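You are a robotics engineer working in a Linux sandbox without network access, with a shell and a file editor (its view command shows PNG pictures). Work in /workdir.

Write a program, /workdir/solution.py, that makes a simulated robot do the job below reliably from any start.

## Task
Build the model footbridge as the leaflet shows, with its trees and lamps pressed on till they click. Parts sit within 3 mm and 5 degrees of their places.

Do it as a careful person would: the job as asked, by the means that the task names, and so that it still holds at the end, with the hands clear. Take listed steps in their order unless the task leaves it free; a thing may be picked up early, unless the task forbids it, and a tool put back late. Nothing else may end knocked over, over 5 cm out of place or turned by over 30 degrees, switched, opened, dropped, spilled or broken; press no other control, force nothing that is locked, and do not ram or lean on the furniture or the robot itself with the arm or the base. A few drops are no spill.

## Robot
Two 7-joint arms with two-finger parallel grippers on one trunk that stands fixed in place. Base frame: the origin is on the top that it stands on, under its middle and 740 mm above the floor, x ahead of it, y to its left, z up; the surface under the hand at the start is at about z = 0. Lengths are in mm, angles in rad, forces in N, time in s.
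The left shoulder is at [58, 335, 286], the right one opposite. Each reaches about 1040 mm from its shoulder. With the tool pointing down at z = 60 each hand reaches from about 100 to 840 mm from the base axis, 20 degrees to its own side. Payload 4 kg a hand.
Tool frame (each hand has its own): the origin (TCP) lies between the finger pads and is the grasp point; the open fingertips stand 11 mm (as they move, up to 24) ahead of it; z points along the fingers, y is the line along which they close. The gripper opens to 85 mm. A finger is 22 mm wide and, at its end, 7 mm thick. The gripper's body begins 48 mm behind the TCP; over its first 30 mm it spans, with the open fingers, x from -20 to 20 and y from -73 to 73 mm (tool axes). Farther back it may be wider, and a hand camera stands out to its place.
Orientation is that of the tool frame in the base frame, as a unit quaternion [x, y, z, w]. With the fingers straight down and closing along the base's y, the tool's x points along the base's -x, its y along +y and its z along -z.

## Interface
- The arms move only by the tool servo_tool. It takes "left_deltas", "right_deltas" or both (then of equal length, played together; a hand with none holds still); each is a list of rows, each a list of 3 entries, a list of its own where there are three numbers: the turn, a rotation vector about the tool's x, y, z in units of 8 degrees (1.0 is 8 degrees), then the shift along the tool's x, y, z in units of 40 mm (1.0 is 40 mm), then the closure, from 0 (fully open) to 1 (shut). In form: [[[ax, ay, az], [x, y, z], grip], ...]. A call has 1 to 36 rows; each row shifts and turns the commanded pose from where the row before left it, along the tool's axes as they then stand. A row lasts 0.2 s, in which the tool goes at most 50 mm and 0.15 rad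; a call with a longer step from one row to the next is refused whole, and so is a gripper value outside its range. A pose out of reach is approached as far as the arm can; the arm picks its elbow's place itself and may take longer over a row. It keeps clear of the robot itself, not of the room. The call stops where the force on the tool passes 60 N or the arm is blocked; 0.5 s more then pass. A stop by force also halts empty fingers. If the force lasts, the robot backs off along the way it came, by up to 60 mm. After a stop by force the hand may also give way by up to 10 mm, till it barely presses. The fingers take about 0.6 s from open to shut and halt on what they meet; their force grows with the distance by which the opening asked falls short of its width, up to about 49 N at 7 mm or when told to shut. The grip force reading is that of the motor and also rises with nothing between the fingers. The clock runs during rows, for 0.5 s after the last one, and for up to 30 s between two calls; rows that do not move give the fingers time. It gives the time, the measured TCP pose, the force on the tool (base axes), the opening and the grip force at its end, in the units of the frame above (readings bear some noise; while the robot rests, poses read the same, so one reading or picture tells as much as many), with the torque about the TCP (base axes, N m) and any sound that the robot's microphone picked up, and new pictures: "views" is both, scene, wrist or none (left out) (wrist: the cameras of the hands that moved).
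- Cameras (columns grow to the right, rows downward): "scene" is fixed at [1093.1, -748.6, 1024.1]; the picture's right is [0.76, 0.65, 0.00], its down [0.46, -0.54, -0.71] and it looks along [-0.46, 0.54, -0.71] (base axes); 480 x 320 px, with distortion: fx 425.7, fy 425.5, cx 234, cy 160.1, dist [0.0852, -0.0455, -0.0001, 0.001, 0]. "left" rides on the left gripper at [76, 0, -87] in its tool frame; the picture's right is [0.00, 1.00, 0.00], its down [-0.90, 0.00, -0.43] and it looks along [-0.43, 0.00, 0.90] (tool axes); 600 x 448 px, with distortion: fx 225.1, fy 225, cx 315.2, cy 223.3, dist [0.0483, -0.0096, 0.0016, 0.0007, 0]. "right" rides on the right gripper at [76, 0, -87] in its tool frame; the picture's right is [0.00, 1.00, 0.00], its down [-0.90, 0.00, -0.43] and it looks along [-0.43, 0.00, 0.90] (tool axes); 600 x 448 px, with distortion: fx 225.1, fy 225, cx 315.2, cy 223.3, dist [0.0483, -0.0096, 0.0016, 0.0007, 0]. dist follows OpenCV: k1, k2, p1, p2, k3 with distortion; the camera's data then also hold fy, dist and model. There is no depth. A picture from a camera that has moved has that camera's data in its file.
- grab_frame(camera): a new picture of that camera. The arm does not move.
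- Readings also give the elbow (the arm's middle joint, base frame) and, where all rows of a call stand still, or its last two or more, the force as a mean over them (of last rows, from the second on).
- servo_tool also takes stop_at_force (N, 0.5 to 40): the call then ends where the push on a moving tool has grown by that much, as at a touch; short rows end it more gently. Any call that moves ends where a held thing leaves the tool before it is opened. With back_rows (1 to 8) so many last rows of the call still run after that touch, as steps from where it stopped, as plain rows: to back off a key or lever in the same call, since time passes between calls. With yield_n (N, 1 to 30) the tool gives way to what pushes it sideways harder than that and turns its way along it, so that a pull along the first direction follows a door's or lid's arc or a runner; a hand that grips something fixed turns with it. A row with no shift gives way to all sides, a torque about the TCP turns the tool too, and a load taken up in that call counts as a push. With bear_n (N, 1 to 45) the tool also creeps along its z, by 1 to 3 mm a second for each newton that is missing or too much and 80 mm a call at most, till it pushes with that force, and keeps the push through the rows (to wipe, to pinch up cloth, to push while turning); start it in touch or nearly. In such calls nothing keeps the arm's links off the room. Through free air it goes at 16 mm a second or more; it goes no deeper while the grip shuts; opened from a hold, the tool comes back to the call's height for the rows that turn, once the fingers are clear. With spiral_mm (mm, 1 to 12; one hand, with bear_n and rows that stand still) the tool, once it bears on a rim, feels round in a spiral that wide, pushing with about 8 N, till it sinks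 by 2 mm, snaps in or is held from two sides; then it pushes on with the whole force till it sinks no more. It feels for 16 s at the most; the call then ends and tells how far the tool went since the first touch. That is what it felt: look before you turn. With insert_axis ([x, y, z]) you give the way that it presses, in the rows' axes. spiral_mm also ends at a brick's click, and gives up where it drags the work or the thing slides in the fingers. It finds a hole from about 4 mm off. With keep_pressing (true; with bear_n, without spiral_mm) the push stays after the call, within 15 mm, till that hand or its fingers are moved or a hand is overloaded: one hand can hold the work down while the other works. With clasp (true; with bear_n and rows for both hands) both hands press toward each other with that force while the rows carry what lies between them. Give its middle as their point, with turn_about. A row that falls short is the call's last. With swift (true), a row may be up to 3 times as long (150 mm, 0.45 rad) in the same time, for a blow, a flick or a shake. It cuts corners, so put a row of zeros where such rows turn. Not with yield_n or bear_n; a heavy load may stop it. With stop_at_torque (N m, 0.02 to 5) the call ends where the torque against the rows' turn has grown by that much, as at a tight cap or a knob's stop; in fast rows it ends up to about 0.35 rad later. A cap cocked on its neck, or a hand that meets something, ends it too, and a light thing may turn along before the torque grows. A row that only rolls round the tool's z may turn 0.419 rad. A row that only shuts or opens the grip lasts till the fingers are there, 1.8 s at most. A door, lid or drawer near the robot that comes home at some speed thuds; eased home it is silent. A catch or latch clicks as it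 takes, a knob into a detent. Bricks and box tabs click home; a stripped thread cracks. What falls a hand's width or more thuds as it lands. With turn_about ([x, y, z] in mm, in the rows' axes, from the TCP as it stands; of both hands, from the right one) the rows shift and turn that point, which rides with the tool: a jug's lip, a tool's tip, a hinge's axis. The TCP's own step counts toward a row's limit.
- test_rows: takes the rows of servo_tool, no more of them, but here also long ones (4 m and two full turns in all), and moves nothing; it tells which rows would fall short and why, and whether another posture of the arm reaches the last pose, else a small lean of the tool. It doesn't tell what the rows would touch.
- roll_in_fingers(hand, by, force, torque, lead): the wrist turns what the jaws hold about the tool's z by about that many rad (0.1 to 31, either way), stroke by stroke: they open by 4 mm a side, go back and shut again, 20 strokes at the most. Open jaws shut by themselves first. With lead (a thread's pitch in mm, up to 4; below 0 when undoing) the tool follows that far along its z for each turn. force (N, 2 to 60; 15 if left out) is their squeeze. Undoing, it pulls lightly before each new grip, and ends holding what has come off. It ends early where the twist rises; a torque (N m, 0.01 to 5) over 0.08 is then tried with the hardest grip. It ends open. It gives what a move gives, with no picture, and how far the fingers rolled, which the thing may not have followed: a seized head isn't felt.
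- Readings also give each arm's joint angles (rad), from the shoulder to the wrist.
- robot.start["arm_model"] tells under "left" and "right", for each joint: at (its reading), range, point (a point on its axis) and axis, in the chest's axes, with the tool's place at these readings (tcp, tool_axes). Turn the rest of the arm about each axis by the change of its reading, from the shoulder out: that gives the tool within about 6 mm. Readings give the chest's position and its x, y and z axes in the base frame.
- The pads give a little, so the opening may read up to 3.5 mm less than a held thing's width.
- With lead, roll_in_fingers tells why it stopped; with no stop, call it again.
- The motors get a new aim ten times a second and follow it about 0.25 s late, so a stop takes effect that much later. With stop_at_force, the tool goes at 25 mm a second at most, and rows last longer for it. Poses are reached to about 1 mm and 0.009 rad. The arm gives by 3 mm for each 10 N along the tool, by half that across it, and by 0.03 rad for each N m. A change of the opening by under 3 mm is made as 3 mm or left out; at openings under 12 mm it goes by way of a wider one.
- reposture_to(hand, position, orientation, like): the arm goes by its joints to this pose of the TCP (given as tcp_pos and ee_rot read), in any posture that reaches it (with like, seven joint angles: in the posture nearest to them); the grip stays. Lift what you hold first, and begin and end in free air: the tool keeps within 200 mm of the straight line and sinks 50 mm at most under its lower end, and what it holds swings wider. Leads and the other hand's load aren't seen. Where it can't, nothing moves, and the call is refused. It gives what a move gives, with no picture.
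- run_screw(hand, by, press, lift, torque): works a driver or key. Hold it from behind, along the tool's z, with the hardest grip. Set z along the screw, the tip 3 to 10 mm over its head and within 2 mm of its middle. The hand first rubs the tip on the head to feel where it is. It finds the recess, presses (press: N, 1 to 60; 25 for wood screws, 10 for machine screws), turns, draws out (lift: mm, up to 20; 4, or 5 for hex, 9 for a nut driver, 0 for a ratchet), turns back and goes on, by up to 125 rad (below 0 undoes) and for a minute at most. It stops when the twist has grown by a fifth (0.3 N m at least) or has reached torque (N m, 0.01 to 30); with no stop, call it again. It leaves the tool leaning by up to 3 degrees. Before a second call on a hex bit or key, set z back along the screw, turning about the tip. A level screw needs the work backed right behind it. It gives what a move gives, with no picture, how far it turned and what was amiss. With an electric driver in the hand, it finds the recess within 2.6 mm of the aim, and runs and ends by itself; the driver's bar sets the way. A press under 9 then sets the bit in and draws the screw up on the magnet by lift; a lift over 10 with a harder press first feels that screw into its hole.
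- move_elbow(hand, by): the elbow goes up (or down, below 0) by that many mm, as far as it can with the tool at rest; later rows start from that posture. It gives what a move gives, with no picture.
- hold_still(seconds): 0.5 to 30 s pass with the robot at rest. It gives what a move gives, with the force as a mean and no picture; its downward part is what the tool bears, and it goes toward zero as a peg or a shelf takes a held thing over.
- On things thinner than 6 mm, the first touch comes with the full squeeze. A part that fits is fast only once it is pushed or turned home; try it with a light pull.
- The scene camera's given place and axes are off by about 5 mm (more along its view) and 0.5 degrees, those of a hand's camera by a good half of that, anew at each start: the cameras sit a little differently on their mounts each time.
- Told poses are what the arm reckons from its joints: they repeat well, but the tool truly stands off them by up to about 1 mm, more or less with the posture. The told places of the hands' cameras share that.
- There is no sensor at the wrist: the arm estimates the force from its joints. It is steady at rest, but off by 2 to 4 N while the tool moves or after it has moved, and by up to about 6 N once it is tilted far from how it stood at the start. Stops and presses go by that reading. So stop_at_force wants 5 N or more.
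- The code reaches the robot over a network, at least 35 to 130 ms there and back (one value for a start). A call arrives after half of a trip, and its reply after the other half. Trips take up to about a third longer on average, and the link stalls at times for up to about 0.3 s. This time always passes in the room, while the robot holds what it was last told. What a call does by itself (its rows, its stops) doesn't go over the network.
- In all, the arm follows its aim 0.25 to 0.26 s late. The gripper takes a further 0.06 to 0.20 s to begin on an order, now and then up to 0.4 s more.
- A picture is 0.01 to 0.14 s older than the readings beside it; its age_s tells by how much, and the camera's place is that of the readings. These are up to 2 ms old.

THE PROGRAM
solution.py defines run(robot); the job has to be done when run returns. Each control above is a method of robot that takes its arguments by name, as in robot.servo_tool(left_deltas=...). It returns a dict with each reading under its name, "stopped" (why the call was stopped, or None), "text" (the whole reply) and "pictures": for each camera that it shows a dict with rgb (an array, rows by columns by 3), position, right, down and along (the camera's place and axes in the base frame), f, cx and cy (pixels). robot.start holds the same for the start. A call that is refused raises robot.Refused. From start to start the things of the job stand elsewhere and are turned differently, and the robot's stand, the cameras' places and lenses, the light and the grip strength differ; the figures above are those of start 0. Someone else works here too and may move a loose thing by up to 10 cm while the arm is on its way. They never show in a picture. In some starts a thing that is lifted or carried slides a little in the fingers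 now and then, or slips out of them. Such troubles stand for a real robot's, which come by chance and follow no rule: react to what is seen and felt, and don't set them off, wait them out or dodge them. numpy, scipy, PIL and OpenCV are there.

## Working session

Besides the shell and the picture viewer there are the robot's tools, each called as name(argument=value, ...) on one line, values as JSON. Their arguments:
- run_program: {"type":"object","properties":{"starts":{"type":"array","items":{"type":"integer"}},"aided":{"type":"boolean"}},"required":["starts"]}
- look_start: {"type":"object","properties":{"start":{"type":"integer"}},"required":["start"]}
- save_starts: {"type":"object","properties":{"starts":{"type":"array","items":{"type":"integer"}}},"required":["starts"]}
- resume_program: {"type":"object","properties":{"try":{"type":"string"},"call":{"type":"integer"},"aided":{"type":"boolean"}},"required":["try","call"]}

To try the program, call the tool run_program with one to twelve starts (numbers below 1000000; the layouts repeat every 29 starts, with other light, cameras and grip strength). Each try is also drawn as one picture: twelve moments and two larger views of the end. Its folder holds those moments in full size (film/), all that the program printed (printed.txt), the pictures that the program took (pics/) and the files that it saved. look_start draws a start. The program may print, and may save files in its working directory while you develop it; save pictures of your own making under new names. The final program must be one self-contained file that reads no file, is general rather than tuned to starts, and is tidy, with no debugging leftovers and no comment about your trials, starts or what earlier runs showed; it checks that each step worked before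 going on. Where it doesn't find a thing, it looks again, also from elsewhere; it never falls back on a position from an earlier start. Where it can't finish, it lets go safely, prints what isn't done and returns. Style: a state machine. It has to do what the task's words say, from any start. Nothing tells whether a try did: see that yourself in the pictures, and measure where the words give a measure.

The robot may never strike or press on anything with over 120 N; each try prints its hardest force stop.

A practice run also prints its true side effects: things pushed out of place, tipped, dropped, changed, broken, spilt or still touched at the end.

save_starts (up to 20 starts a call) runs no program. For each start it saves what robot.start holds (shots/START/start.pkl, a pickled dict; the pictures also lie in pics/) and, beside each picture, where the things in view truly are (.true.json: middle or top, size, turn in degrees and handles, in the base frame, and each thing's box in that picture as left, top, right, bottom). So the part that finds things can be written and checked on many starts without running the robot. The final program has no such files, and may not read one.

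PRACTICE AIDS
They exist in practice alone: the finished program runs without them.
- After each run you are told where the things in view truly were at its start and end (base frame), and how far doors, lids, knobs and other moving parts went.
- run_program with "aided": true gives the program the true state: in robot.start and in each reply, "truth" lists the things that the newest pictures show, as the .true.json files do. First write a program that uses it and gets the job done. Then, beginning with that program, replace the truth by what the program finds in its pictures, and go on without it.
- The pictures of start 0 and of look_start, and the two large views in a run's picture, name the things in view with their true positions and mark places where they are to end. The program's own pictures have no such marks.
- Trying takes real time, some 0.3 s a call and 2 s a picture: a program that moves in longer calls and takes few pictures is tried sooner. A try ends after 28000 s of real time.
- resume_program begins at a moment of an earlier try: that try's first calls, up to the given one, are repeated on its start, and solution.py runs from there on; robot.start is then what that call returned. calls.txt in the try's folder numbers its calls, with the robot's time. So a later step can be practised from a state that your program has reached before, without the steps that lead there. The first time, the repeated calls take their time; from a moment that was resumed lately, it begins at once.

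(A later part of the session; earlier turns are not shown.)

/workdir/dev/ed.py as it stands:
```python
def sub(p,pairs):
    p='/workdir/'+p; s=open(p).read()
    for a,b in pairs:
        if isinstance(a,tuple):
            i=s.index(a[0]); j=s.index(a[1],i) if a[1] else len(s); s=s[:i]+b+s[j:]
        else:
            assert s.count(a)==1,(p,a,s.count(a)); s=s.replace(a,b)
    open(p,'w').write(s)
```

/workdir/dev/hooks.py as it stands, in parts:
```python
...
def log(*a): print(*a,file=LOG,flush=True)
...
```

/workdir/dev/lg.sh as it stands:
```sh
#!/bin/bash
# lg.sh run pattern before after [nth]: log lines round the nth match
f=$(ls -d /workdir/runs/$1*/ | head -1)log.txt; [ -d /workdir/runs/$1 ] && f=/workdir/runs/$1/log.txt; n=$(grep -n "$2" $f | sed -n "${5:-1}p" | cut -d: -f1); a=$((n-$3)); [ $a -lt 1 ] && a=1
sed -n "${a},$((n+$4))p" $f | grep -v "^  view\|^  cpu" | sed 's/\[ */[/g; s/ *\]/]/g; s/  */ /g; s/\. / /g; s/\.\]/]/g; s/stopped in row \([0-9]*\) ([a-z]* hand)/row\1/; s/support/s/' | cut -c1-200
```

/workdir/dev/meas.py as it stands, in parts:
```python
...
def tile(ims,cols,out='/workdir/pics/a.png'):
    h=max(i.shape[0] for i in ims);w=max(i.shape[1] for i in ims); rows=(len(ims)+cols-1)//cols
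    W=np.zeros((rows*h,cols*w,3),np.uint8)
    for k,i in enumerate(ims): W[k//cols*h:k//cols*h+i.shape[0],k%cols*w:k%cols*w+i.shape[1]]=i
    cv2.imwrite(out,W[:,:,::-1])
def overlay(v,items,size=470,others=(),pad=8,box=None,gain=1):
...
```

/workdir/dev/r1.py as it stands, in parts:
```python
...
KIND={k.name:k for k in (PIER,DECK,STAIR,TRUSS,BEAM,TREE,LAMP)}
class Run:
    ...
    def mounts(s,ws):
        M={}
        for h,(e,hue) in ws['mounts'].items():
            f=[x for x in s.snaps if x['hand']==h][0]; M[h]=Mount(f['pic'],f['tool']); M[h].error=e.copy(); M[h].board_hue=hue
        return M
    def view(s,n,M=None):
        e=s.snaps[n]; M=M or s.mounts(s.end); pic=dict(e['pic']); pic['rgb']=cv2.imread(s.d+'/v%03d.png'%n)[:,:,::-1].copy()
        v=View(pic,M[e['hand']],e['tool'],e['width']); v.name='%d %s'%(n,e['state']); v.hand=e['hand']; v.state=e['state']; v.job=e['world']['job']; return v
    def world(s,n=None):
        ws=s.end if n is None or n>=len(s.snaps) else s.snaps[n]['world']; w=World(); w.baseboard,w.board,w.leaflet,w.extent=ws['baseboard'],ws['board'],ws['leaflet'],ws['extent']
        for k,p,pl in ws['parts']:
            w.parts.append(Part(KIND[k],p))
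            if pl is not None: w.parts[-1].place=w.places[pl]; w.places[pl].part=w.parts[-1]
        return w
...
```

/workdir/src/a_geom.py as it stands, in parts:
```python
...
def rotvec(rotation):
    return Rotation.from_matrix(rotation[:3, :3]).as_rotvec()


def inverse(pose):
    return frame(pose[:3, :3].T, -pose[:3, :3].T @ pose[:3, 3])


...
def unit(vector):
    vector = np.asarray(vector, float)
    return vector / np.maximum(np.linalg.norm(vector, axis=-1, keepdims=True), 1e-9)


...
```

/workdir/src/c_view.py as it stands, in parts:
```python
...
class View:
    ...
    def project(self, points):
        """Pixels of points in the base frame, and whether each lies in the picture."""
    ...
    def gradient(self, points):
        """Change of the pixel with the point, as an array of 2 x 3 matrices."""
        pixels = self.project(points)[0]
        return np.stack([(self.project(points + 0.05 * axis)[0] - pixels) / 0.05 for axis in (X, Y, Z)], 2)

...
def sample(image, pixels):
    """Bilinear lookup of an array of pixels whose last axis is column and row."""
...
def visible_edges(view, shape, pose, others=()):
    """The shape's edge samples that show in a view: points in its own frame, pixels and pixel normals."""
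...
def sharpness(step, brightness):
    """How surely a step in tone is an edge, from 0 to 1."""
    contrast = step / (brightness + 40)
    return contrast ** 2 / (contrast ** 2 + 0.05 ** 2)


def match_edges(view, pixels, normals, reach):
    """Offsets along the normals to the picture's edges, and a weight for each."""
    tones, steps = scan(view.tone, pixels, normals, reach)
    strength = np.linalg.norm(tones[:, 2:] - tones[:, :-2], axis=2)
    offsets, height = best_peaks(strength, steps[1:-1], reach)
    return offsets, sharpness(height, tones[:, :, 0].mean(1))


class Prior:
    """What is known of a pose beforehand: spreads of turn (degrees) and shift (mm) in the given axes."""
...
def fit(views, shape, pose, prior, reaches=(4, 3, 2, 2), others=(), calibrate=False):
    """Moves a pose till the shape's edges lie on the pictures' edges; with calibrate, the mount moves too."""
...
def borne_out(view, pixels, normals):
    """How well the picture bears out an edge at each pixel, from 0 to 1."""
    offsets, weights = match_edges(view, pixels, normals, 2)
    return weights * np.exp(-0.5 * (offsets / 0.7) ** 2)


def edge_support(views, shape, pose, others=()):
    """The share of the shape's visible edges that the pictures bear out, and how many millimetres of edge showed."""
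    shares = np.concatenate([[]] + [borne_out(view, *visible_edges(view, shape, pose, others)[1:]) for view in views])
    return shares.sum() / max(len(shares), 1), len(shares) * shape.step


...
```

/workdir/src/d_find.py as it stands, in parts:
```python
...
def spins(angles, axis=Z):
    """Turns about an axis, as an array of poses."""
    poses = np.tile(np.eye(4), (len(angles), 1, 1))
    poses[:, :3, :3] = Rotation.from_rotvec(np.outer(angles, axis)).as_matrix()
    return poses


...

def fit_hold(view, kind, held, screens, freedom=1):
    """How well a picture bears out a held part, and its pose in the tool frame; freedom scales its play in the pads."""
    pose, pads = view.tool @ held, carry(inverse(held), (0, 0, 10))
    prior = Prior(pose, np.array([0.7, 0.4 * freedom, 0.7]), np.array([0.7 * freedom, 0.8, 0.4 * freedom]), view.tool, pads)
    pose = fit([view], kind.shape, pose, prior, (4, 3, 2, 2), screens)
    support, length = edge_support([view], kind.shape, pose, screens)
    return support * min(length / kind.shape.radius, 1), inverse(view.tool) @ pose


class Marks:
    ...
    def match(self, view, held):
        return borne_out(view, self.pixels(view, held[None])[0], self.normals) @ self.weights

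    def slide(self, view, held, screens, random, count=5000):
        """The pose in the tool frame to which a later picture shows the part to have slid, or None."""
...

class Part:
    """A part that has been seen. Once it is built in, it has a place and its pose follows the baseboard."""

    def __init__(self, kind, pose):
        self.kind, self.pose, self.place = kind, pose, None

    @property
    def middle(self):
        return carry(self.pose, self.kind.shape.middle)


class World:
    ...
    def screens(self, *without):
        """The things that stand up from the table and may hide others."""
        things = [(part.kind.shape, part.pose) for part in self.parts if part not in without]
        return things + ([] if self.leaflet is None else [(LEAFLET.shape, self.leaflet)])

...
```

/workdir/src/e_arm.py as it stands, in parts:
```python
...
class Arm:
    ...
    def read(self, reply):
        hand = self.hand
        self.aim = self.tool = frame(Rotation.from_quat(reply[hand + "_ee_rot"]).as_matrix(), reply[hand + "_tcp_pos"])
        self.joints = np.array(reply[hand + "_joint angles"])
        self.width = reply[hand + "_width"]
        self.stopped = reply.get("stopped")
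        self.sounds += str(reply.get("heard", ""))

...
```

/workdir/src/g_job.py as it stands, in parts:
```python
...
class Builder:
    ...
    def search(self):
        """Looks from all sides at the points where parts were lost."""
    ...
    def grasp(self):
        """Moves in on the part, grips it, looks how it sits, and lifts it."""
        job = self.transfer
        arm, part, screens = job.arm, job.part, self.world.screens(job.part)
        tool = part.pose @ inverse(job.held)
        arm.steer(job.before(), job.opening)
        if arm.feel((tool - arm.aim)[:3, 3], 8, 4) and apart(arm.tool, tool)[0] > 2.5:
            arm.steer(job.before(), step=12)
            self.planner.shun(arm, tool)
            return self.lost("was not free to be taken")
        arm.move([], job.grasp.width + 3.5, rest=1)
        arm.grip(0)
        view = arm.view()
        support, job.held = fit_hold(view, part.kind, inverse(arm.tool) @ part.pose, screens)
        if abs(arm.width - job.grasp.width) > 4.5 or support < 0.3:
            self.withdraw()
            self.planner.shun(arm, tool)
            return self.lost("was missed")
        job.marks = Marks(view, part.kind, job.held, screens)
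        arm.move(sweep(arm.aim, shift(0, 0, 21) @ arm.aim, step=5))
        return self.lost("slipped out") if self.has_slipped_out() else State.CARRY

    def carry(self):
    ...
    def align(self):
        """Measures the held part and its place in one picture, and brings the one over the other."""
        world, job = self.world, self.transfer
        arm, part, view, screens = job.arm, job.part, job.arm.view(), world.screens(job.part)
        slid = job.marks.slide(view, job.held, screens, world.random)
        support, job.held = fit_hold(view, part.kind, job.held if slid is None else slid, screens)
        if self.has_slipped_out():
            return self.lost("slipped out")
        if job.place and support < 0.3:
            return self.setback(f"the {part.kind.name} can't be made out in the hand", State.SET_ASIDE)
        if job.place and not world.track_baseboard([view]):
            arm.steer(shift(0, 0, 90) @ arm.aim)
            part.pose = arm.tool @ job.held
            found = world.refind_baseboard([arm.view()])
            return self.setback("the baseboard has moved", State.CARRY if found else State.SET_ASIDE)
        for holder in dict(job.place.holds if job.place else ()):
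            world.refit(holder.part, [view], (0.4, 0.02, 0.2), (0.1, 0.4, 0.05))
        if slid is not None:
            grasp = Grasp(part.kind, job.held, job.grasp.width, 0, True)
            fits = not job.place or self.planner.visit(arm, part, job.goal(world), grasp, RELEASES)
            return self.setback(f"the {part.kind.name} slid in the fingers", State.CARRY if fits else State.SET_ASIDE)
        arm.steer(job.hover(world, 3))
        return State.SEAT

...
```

View /workdir/pics/a.png

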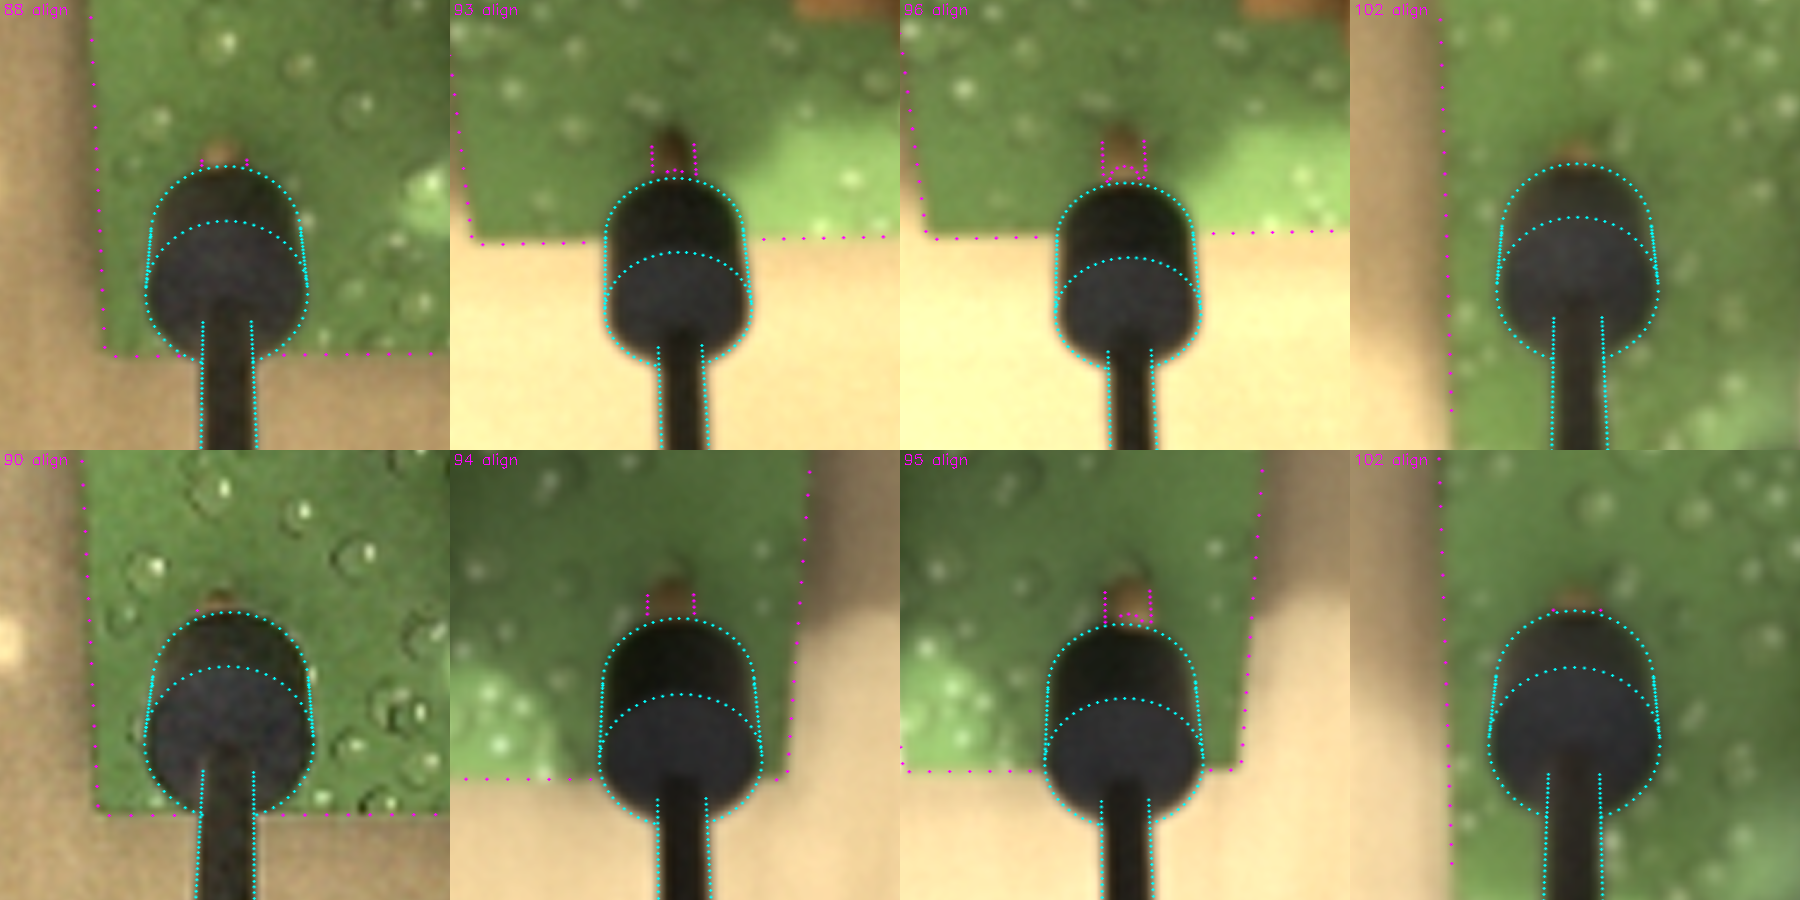

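```bash
cd /workdir && cat > dev/st.py <<'EOF'
import sys,re,glob,collections
# st.py prefix [kinds]: every seat: kind, lean, slid before, offset at first touch
def seats(d):
    kind=None; L=open(d+'/log.txt').read().split('\n'); out=[]
    for i,l in enumerate(L):
        m=re.match(r'  plan (.*?) \[.*?\] (\w+) place (\S+).*width (\d+).*lean (\d+)/(\d+) cam (\S+)/(\S+)',l)
        if m: kind=m.group(1); info=m.groups(); slid=0; tr=0; aside=info[2].startswith('[')
        if 'SLID' in l: slid+=1
        if l=='SET_ASIDE': aside=True
        if l=='SEAT' and not aside:
            m=re.search(r'off \[(.*?)\] (\S+)',L[i+1])
            if not m: continue
            off=[float(x) for x in m.group(1).split()]; k=i+1
            while not re.match(r'^[A-Z_]+$',L[k]): k+=1
            out.append((kind,d.split('/')[-1],info[1][0],info[2],info[3],info[5],info[7],slid,tr,off,L[k])); tr+=1
    return out
if __name__=='__main__':
    S=[s for p in sys.argv[1].split(',') for d in sorted(glob.glob('/workdir/runs/%s*'%p)) for s in seats(d)]
    C=collections.defaultdict(lambda:[0,0])
    for s in S: C[s[0],s[7]>0,int(s[5])>3][s[10] not in('PRESS','RELEASE')]+=1
    for k in sorted(C): print(k[0],'slid'*k[1],'leaning'*k[2],C[k])
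    for s in sorted(S,key=lambda s:s[0]):
        if s[0] in sys.argv[2:] or (len(sys.argv)==2 and s[10] not in('PRESS','RELEASE')): print(*s)
EOF
python3 dev/st.py 010,011; python3 dev/st.py 010,011 lamp | grep start
```

```text
cross beam   [24, 1]
cross beam  leaning [1, 0]
cross beam slid  [8, 0]
deck   [10, 0]
deck  leaning [1, 0]
deck slid  [1, 1]
lamp   [15, 1]
lamp  leaning [6, 2]
lamp slid  [3, 1]
lamp slid leaning [2, 3]
pier   [22, 1]
pier  leaning [1, 0]
pier slid  [1, 0]
stair   [17, 1]
stair slid  [5, 5]
tree   [21, 0]
tree  leaning [1, 0]
truss   [21, 3]
truss slid  [1, 2]
cross beam 010_start2 r 7 58 0 -90 0 0 [0.76, -1.05, 9.48] ALIGN
deck 011_start3 r 2 58 0 -90 1 0 [0.72, -0.17, 11.74] ALIGN
lamp 010_start3 r 12 16 0 -108 0 0 [-0.31, 0.35, 7.2] ALIGN
lamp 011_start2 r 13 16 15 180 1 0 [0.11, -0.4, 6.8] ALIGN
lamp 011_start2 r 13 16 15 180 1 1 [-0.84, -0.31, 7.25] ALIGN
lamp 011_start2 r 13 16 15 180 2 2 [0.29, -0.61, 7.48] SET_ASIDE
lamp 011_start3 r 13 16 15 90 0 0 [0.71, -0.23, 8.89] ALIGN
lamp 011_start3 r 13 16 15 90 0 1 [0.15, 0.55, 9.45] ALIGN
lamp 011_start3 r 13 16 0 -90 1 0 [-0.17, -0.74, 7.67] ALIGN
pier 011_start3 l 1 30 0 0 0 0 [-0.03, -1.18, 9.97] ALIGN
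stair 010_start0 l 3 34 0 -90 1 0 [0.52, -0.54, 7.36] ALIGN
stair 010_start0 l 3 34 0 -90 1 1 [0.15, 0.01, 7.13] ALIGN
stair 010_start18 l 3 34 0 -90 1 0 [0.13, -0.57, 9.6] ALIGN
stair 010_start3 l 3 34 0 -90 1 0 [0.13, -0.55, 9.52] ALIGN
stair 010_start3 l 3 34 0 -90 1 1 [0.01, -0.18, 9.26] ALIGN
stair 011_start3 l 4 34 0 -90 0 0 [-1.59, 0.09, 3.9] ALIGN
truss 010_start3 r 5 6 0 -90 0 0 [0.14, -0.82, 7.95] ALIGN
truss 010_start3 r 6 6 0 -90 0 0 [0.25, -0.48, 4.02] ALIGN
truss 010_start3 r 6 6 0 -90 1 1 [0.39, -0.48, 9.34] ALIGN
truss 010_start3 r 6 6 0 -90 1 2 [0.31, -0.45, 8.34] SET_ASIDE
truss 011_start10 r 5 6 0 -90 0 0 [0.13, -0.41, 4.15] ALIGN
lamp 010_start0 l 12 16 0 -90 0 0 [0.23, -0.85, 1.42] PRESS
lamp 010_start0 r 13 16 15 90 0 0 [0.78, 0.19, 1.83] PRESS
lamp 010_start18 l 12 16 0 120 0 0 [-0.72, -0.7, 1.42] PRESS
lamp 010_start18 l 13 16 15 90 0 0 [-0.38, -0.32, 0.7] PRESS
lamp 010_start2 l 12 16 0 -90 0 0 [-0.12, -0.15, 1.27] PRESS
lamp 010_start2 r 13 16 15 90 0 0 [-0.06, -0.26, 5.48] PRESS
lamp 010_start2 r 13 16 15 90 2 1 [-0.2, -0.06, -8.98] PRESS
lamp 010_start2 r 13 16 15 90 2 2 [-0.06, -0.32, -9.36] PRESS
lamp 010_start2 r 13 16 0 -90 0 0 [0.1, -0.38, 4.74] PRESS
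lamp 010_start2 r 13 16 0 -90 2 1 [-1.47, 0.37, -9.29] PRESS
lamp 010_start2 r 13 16 0 -90 2 2 [-0.12, -0.14, -9.22] PRESS
lamp 010_start25 l 13 16 0 93 0 0 [-0.48, 0.19, 1.63] PRESS
lamp 010_start25 r 12 16 15 33 0 0 [0.16, 0.12, 2.03] PRESS
lamp 010_start3 r 12 16 0 -108 0 0 [-0.31, 0.35, 7.2] ALIGN
lamp 010_start3 r 12 16 0 -108 0 1 [-0.5, -0.01, 7.37] PRESS
lamp 011_start1 l 12 16 0 -90 0 0 [-0.47, -0.31, 1.19] PRESS
lamp 011_start1 r 13 16 0 150 0 0 [-0.08, -0.53, 1.41] PRESS
lamp 011_start10 l 12 16 0 -90 0 0 [0.06, 0.25, 1.35] PRESS
lamp 011_start10 r 13 16 15 0 0 0 [-0.1, 0.08, 1.08] PRESS
lamp 011_start17 l 12 16 0 -90 0 0 [0.19, -0.47, 1.03] PRESS
lamp 011_start17 r 13 16 15 -0 0 0 [-0.1, -0.41, 0.96] PRESS
lamp 011_start2 l 12 16 0 -90 0 0 [0.0, -0.21, 1.29] PRESS
lamp 011_start2 r 13 16 15 180 1 0 [0.11, -0.4, 6.8] ALIGN
lamp 011_start2 r 13 16 15 180 1 1 [-0.84, -0.31, 7.25] ALIGN
lamp 011_start2 r 13 16 15 180 2 2 [0.29, -0.61, 7.48] SET_ASIDE
lamp 011_start2 r 13 16 0 -90 0 0 [-0.06, -0.16, 0.6] PRESS
lamp 011_start3 l 12 16 0 -90 0 0 [0.73, -0.81, 1.98] PRESS
lamp 011_start3 r 13 16 15 90 0 0 [0.71, -0.23, 8.89] ALIGN
lamp 011_start3 r 13 16 15 90 0 1 [0.15, 0.55, 9.45] ALIGN
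lamp 011_start3 r 13 16 0 -90 1 0 [-0.17, -0.74, 7.67] ALIGN
lamp 011_start3 r 13 16 0 -90 1 1 [0.92, -0.59, -1.11] PRESS
lamp 011_start8 l 12 16 0 -90 0 0 [0.21, 0.03, 1.57] PRESS
lamp 011_start8 r 13 16 0 -120 0 0 [0.3, -0.79, 0.78] PRESS
```

```bash
cd /workdir && cat > /tmp/e.py <<'EOF'
exec(open('/workdir/dev/ed.py').read())
sub('src/d_find.py',[
(("def fit_hold(view","class Part:"),'''def fit_hold(view, shape, held, screens, freedom=1):
    """The pose of a held part in the tool frame, as a picture shows it; freedom scales its play in the pads."""
    pose, pads = view.tool @ held, carry(inverse(held), (0, 0, 10))
    prior = Prior(pose, np.array([0.7, 0.4 * freedom, 0.7]), np.array([0.7 * freedom, 0.8, 0.4 * freedom]), view.tool, pads)
    return inverse(view.tool) @ fit([view], shape, pose, prior, (4, 3, 2, 2), screens)


def hold_support(view, shape, held, screens):
    """How well a picture bears out a held part."""
    support, length = edge_support([view], shape, view.tool @ held, screens)
    return support * min(length / shape.radius, 1)


class Marks:
    """The edges of a held part just where its hand's camera shows them, each weighted by how well it tells of a slide."""

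    def __init__(self, view, shape, held, screens):
        pose = view.tool @ held
        points, pixels, normals = visible_edges(view, shape, pose, screens)
        shown = borne_out(view, pixels, normals) > 0.2
        points, pixels, self.normals = points[shown], pixels[shown], normals[shown]
        pull = np.einsum("ni,nij->nj", self.normals, view.gradient(carry(pose, points))) @ pose[:3, :3]
        self.points = points + pull * (match_edges(view, pixels, self.normals, 2)[0] / np.sum(pull ** 2, 1))[:, None]
        self.along = unit(np.cross(pull, points - carry(inverse(pose), view.eye)))
        self.weights = np.minimum(np.linalg.norm(pull @ held[[0, 2], :3].T, axis=1), 0.4) ** 2
        self.weights /= self.weights.sum() + 0.1

    def outline(self, _eye):
        return self.points, self.along

    def pixels(self, view, holds):
        poses = view.tool @ holds
        placed = np.einsum("nij,kj->nki", poses[:, :3, :3], self.points) + poses[:, None, :3, 3]
        return view.project(placed.reshape(-1, 3))[0].reshape(len(poses), -1, 2)

    def match(self, view, held):
        return borne_out(view, self.pixels(view, held[None])[0], self.normals) @ self.weights

    def follow(self, view, held, screens, random, count=5000):
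        """The part's pose in the tool frame as a later picture shows it, and whether it has slid there."""
        slides = spins(random.normal(0, 0.2, count) * random.random(count), Y)
        slides[:, :3, 3] = (random.normal(0, (3, 1, 5), (count, 3)) - 2 * view.tool[2, :3]) * [1, 0, 1]
        pixels = self.pixels(view, slides @ held)
        inner, outer = (sample(view.tone, pixels + side * self.normals) for side in (-1.3, 1.3))
        scores = sharpness(np.linalg.norm(outer - inner, axis=2) / 3, (inner + outer)[..., 0] / 2) @ self.weights
        best = max((fit_hold(view, self, slide @ held, screens, 5) for slide in slides[np.argsort(-scores)[:12]]),
                   key=lambda pose: self.match(view, pose))
        self.debug = self.match(view, best), self.match(view, held), best  #DEV
        has_slid = self.match(view, best) > self.match(view, held) + 0.18
        return fit_hold(view, self, best if has_slid else held, screens), has_slid


'''),
])
sub('src/g_job.py',[
("""        support, job.held = fit_hold(view, part.kind, inverse(arm.tool) @ part.pose, screens)
        if abs(arm.width - job.grasp.width) > 4.5 or support < 0.3:
""","""        job.held = fit_hold(view, shape, inverse(arm.tool) @ part.pose, screens)
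        if abs(arm.width - job.grasp.width) > 4.5 or hold_support(view, shape, job.held, screens) < 0.3:
"""),
("        arm, part, screens = job.arm, job.part, self.world.screens(job.part)\n","        arm, part, shape, screens = job.arm, job.part, job.part.kind.shape, self.world.screens(job.part)\n"),
("Marks(view, part.kind, job.held","Marks(view, shape, job.held"),
("""        slid = job.marks.slide(view, job.held, screens, world.random)
        support, job.held = fit_hold(view, part.kind, job.held if slid is None else slid, screens)
""","""        job.held, has_slid = job.marks.follow(view, job.held, screens, world.random)
"""),
("        if job.place and support < 0.3:\n","        if job.place and hold_support(view, part.kind.shape, job.held, screens) < 0.3:\n"),
("        if slid is not None:\n","        if has_slid:\n"),
])
EOF
cp -r src /tmp/src_011; python3 /tmp/e.py
cat > dev/h2.py <<'EOF'
exec(open('/workdir/dev/r1.py').read())
# h2.py runs... : the hold at each first align, by the marks, against the hold at the grasp and the run's own
rng=np.random.default_rng(0); rows_=[]
for name in A2:
    r=Run(name); M=r.mounts(r.end); marks=None
    for n,e in enumerate(r.snaps):
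        j=e['world']['job']
        if e['state'] not in('grasp','align'): continue
        j2=(r.snaps[n+1]['world'] if n+1<len(r.snaps) else r.end)['job']; k=KIND[j['kind']]; v=r.view(n,M); w=r.world(n); scr=w.screens(w.parts[j['index']])
        if e['state']=='grasp': held=j2['held']; marks=Marks(v,k.shape,held,scr); g=held; continue
        new,slid=marks.follow(v,held,scr,rng); b,h,best=marks.debug
        pt=k.shape.middle*[1,1,0]; d=lambda a,c: (carry(a,pt)-carry(c,pt))
        if slid or b>h+0.1 or np.abs(d(new,j2['held'])).max()>0.8: print(name[4:],n,k.name,'%.2f %.2f'%(b,h),'SLID'*int(slid),'foot moved',d(new,held).round(1),'rot',np.degrees(rotvec(new@inverse(held))).round(1),'vs run',d(new,j2['held']).round(1))
        if not slid: rows_.append((k.name,*d(best,held),*d(new,held)))
        held=new
for k in KIND:
    a=np.array([x[1:] for x in rows_ if x[0]==k])
    if len(a): print(k,len(a),'mean',a.mean(0),'sd',a.std(0))
EOF
python3 dev/h2.py 011_start2 011_start3 011_start10 > /tmp/a.txt & python3 dev/h2.py 011_start17 011_start1 011_start8 010_start0 > /tmp/b.txt; wait; cat /tmp/a.txt /tmp/b.txt
```

```text
start2 92 lamp 0.86 0.22 SLID foot moved [-0.4 -2.  -0.4] rot [ 1.5  0.4 -0.4] vs run [ 0.5  0.1 -2.1]
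start2 93 lamp 0.86 0.86  foot moved [-0. -0. -0.] rot [ 0. -0. -0.] vs run [ 0.5  0.1 -2.2]
start2 94 lamp 0.86 0.83  foot moved [ 0.3 -0.  -0.2] rot [0.  0.2 0. ] vs run [ 0.6  0.1 -2.3]
start2 95 lamp 0.85 0.40 SLID foot moved [ 0.6  0.6 -2.7] rot [-0.4  0.7  0.1] vs run [ 0.4  0.1 -1.9]
start2 96 lamp 0.84 0.84  foot moved [-0.1  0.   0. ] rot [-0.  -0.1 -0. ] vs run [ 0.5  0.1 -2. ]
start2 97 lamp 0.83 0.26 SLID foot moved [ 0.4 -1.  -3.1] rot [ 0.7  1.  -0.2] vs run [ 0.4 -0.  -1.8]
start2 98 lamp 0.83 0.82  foot moved [ 0.1  0.  -0.1] rot [-0.  0.  0.] vs run [ 0.4  0.  -1.8]
start3 33 deck 0.71 0.20 SLID foot moved [ 0.3 -0.   5.6] rot [ 0.  -0.  -0.1] vs run [-1.5  0.1 -0. ]
start3 34 deck 0.71 0.70  foot moved [-0.  -0.   0.1] rot [0.  0.1 0. ] vs run [-1.6  0.1 -0. ]
start3 35 deck 0.74 0.74  foot moved [-0.  0.  0.] rot [-0.1 -0.  -0. ] vs run [-1.6  0.1  0. ]
start3 45 stair 0.65 0.32 SLID foot moved [-0.3 -0.   2.2] rot [ 0.  -0.6 -0.2] vs run [ 0.  -0.   0.3]
start3 55 truss 0.61 0.72  foot moved [ 0.1 -1.  -0.1] rot [ 0.7  0.  -0.2] vs run [ 0.  -1.5 -0. ]
start3 64 cross beam 0.73 0.16 SLID foot moved [ 0.4 -0.1  1.1] rot [ 0.  -1.7  0.5] vs run [ 0.8 -0.1 -0.7]
start3 65 cross beam 0.68 0.67  foot moved [ 0. -0.  0.] rot [0.1 0.1 0. ] vs run [ 0.8 -0.  -0.7]
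start3 73 tree 0.80 0.57 SLID foot moved [-2.1  0.5  1.7] rot [-0.2 -0.3 -0.4] vs run [ 0.4  0.  -0.2]
start3 96 lamp 0.83 0.13 SLID foot moved [-0.2 -3.9 -3.3] rot [ 2.8  0.2 -0.7] vs run [ 0.2  0.  -1.6]
start3 97 lamp 0.85 0.84  foot moved [-0.   0.1  0.1] rot [-0.1 -0.   0. ] vs run [ 0.3  0.1 -1.6]
start3 101 lamp 0.80 0.20 SLID foot moved [ 0.3  1.4 -1.4] rot [-1.1  0.3 -0. ] vs run [ 0.6 -0.1 -1.8]
start3 102 lamp 0.79 0.79  foot moved [ 0.  0. -0.] rot [ 0.  0. -0.] vs run [ 0.6 -0.2 -1.8]
start3 103 lamp 0.80 0.80  foot moved [ 0.1 -0.  -0.1] rot [ 0.  0. -0.] vs run [ 0.7 -0.2 -1.9]
start10 27 pier 0.66 0.55  foot moved [-0.1 -0.   0. ] rot [0.1 0.5 0.1] vs run [-0.1  0.   0. ]
start10 41 stair 0.63 0.31 SLID foot moved [ 0.1 -0.   2.1] rot [ 0.3  2.  -0.2] vs run [0. 0. 0.]
start10 50 truss 0.68 0.44 SLID foot moved [0.3 0.2 3.5] rot [-0.2  0.2  0.1] vs run [ 0.8 -0.   3.5]
pier 7 mean [ 0.14 -0.01 -0.14 -0.01 -0.01 -0.03] sd [0.14 0.03 0.16 0.08 0.05 0.08]
deck 4 mean [0.32 0.   0.11 0.02 0.   0.08] sd [0.48 0.01 0.07 0.06 0.01 0.05]
stair 8 mean [-0.03  0.03 -0.09  0.03  0.02 -0.06] sd [0.17 0.05 0.14 0.1  0.05 0.1 ]
truss 7 mean [ 0.55 -0.04 -0.03  0.01 -0.07 -0.03] sd [1.83 0.42 0.25 0.06 0.49 0.07]
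cross beam 9 mean [ 0.08 -0.01  0.01  0.09 -0.01  0.  ] sd [0.49 0.07 0.51 0.07 0.05 0.04]
tree 12 mean [ 0.03  0.01  0.1  -0.02  0.    0.06] sd [0.24 0.09 0.3  0.07 0.09 0.13]
lamp 14 mean [-0.    0.02 -0.02 -0.01  0.02 -0.  ] sd [0.19 0.06 0.3  0.12 0.06 0.06]
start17 22 pier 0.58 0.48  foot moved [-0.2 -0.2 -0. ] rot [ 0.3  0.5 -0.2] vs run [ 0.1 -0.1 -0.2]
start17 41 stair 0.65 0.49  foot moved [-0.2  0.4 -0.4] rot [ 0.3 -0.1 -0. ] vs run [-0.8  0.1  0.1]
start17 84 tree 0.89 0.78  foot moved [ 0.2 -0.1  0.3] rot [0.  0.2 0. ] vs run [ 1.5  0.1 -1.7]
start17 85 tree 0.88 0.83  foot moved [ 0.1 -0.1  0.2] rot [0.1 0.1 0.1] vs run [ 1.6  0.  -1.4]
start0 37 stair 0.57 0.56  foot moved [-0.1  0.1  0. ] rot [-0.  -0.1 -0.1] vs run [-6.9  0.1 -3.4]
start0 38 stair 0.62 0.61  foot moved [0.  0.1 0. ] rot [-0.1  0.1 -0.1] vs run [-6.8  0.2 -3.4]
start0 39 stair 0.53 0.53  foot moved [ 0.  -0.1 -0. ] rot [ 0.1 -0.   0.1] vs run [-6.9  0.2 -3.4]
start0 40 stair 0.57 0.30 SLID foot moved [0.1 0.1 0. ] rot [0.  1.3 0. ] vs run [-5.2  0.2 -2.8]
start0 56 truss 0.66 0.64  foot moved [ 0.  -0.1 -0.1] rot [ 0.  0. -0.] vs run [-0.8  0.1  0.2]
start0 70 cross beam 0.80 0.76  foot moved [ 0.1  0.  -0.1] rot [ 0.  -0.2  0. ] vs run [ 1.9 -0.  -1.9]
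start0 71 cross beam 0.80 0.75  foot moved [-0.1 -0.  -0. ] rot [0.  0.2 0. ] vs run [ 1.6 -0.  -2. ]
start0 72 cross beam 0.81 0.75  foot moved [ 0.1  0.  -0.1] rot [-0.  -0.2  0. ] vs run [ 1.8 -0.  -1.8]
start0 73 cross beam 0.81 0.75  foot moved [-0.1 -0.   0. ] rot [ 0.1  0.2 -0.1] vs run [ 1.7 -0.  -2.1]
start0 74 cross beam 0.81 0.75  foot moved [ 0.1  0.  -0. ] rot [-0.  -0.2  0.1] vs run [ 1.9 -0.  -1.9]
start0 75 cross beam 0.80 0.74  foot moved [-0.1 -0.  -0. ] rot [ 0.   0.2 -0. ] vs run [ 1.6 -0.  -2.1]
start0 76 cross beam 0.78 0.73  foot moved [ 0.1  0.  -0. ] rot [ 0.  -0.1  0. ] vs run [ 1.7 -0.  -2.1]
pier 8 mean [-0.06 -0.01 -0.   -0.09 -0.01  0.  ] sd [0.21 0.06 0.24 0.1  0.07 0.1 ]
deck 4 mean [-0.01  0.    0.04 -0.01 -0.    0.03] sd [0.04 0.01 0.03 0.04 0.01 0.03]
stair 15 mean [ 0.12  0.02 -0.23  0.04  0.02 -0.08] sd [0.28 0.13 0.42 0.1  0.11 0.12]
truss 8 mean [ 0.07  0.01 -0.07 -0.02  0.01 -0.04] sd [0.27 0.22 0.29 0.04 0.22 0.05]
cross beam 18 mean [ 0.11 -0.01 -0.13  0.07 -0.01 -0.03] sd [0.35 0.04 0.41 0.1  0.04 0.05]
tree 19 mean [ 0.15 -0.02  0.16 -0.02 -0.01  0.08] sd [0.54 0.08 0.4  0.09 0.05 0.13]
lamp 8 mean [-0.08  0.02  0.04 -0.07  0.02  0.02] sd [0.14 0.07 0.35 0.03 0.07 0.03]
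```

```bash
cd /workdir && cat > dev/h3.py <<'EOF'
exec(open('/workdir/dev/r1.py').read())
# h3.py size run:grasp:align ... : marks in the grasp view and as followed in the align view
size=int(A2[0]); ims=[]; rng=np.random.default_rng(0)
for a in A2[1:]:
    name,g,n=a.split(':'); g=int(g); n=int(n); r=Run(name); j=r.snaps[g+1]['world']['job']; k=KIND[j['kind']]; w=r.world(g); scr=w.screens(w.parts[j['index']])
    v=r.view(g); m=Marks(v,k.shape,j['held'],scr); v2=r.view(n); new,slid=m.follow(v2,j['held'],scr,rng)
    u=m.pixels(v,j['held'][None])[0]; c=(u.min(0)+u.max(0))/2; rad=(u.max(0)-u.min(0)).max()/2+10
    ims+=[overlay(v,[(m,v.tool@j['held'])],size,box=(*c,rad),gain=1.3),overlay(v2,[(m,v2.tool@new)],size,box=(*c,rad),gain=1.3),overlay(v2,[(k.shape,v2.tool@r.snaps[n+1]['world']['job']['held'])],size,box=(*c,rad),gain=1.3)]
tile(ims,3)
EOF
python3 dev/h3.py 600 011_start3:54:55; dev/lg.sh 011_start3 "view 54" 6 18
```

```text
 settle: change 0.2 0.0 s 0.74 936
GRASP
 t390.2 r tcp[505 -380.1 139.4] w24.4 g0 F[0 0 0] 
 t393.6 r tcp[504.7 -379.4 90.9] w24.4 g0 F[1 0 1] 
 t394.7 r tcp[504.7 -379.5 90.8] w8.8 g0 F[1 0 1] 
 t396.4 r tcp[504.6 -379.5 90.8] w5.6 g48 F[0 0 1] 
 hold: from planned [-0.21 0.21 -0.78] r[0.29 -0.06 -0.11] change [0.13 0.57 -0.14] r[0.17 0.05 -0.04] s 0.70
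 t398.2 r tcp[504.8 -380 112.2] w5.6 g47 F[0 1 0] 
CARRY
 t406.4 r tcp[477.3 -78.5 258.5] w5.6 g48 F[0 0 1] 
 t408.3 r tcp[475.8 -69.2 171.3] w5.6 g48 F[1 -1 2] 
ALIGN
 slide: best 0.74 held 0.65 [0 -0.11 -0.2] r[-0.4 0 0.05] 
 hold: from planned [-0.22 0.1 -0.88] r[-0.1 -0.03 -0.05] change [-0.01 -0.11 -0.1] r[-0.39 0.03 0.06] s 0.60
 baseboard [454.6 -69.4 27.9] e[0 -0 90.1] s 0.73 429
 refit deck [-0.4 1.2 36.2] e[1.2 -0.2 -0.2] s 0.76
 t410.4 r tcp[476.6 -69.9 160.4] w5.6 g47 F[0 -0 2] off [-0.28 0.18 13.93] 0.35 
SEAT
 t414.0 r tcp[477.1 -69.7 147] w5.6 g48 F[1 1 2] off [-0.09 -0.76 0.53] 0.12 row14: touch 
RELEASE
 t415.4 r tcp[477.2 -69.7 146.9] w14.0 g0 F[1 1 1] 
 t417.6 r tcp[476.5 -69.8 195.3] w14.0 g0 F[0 0 1] 
 t419.4 r tcp[476.6 -69.7 195.1] w60.1 g0 F[0 0 1] 
```

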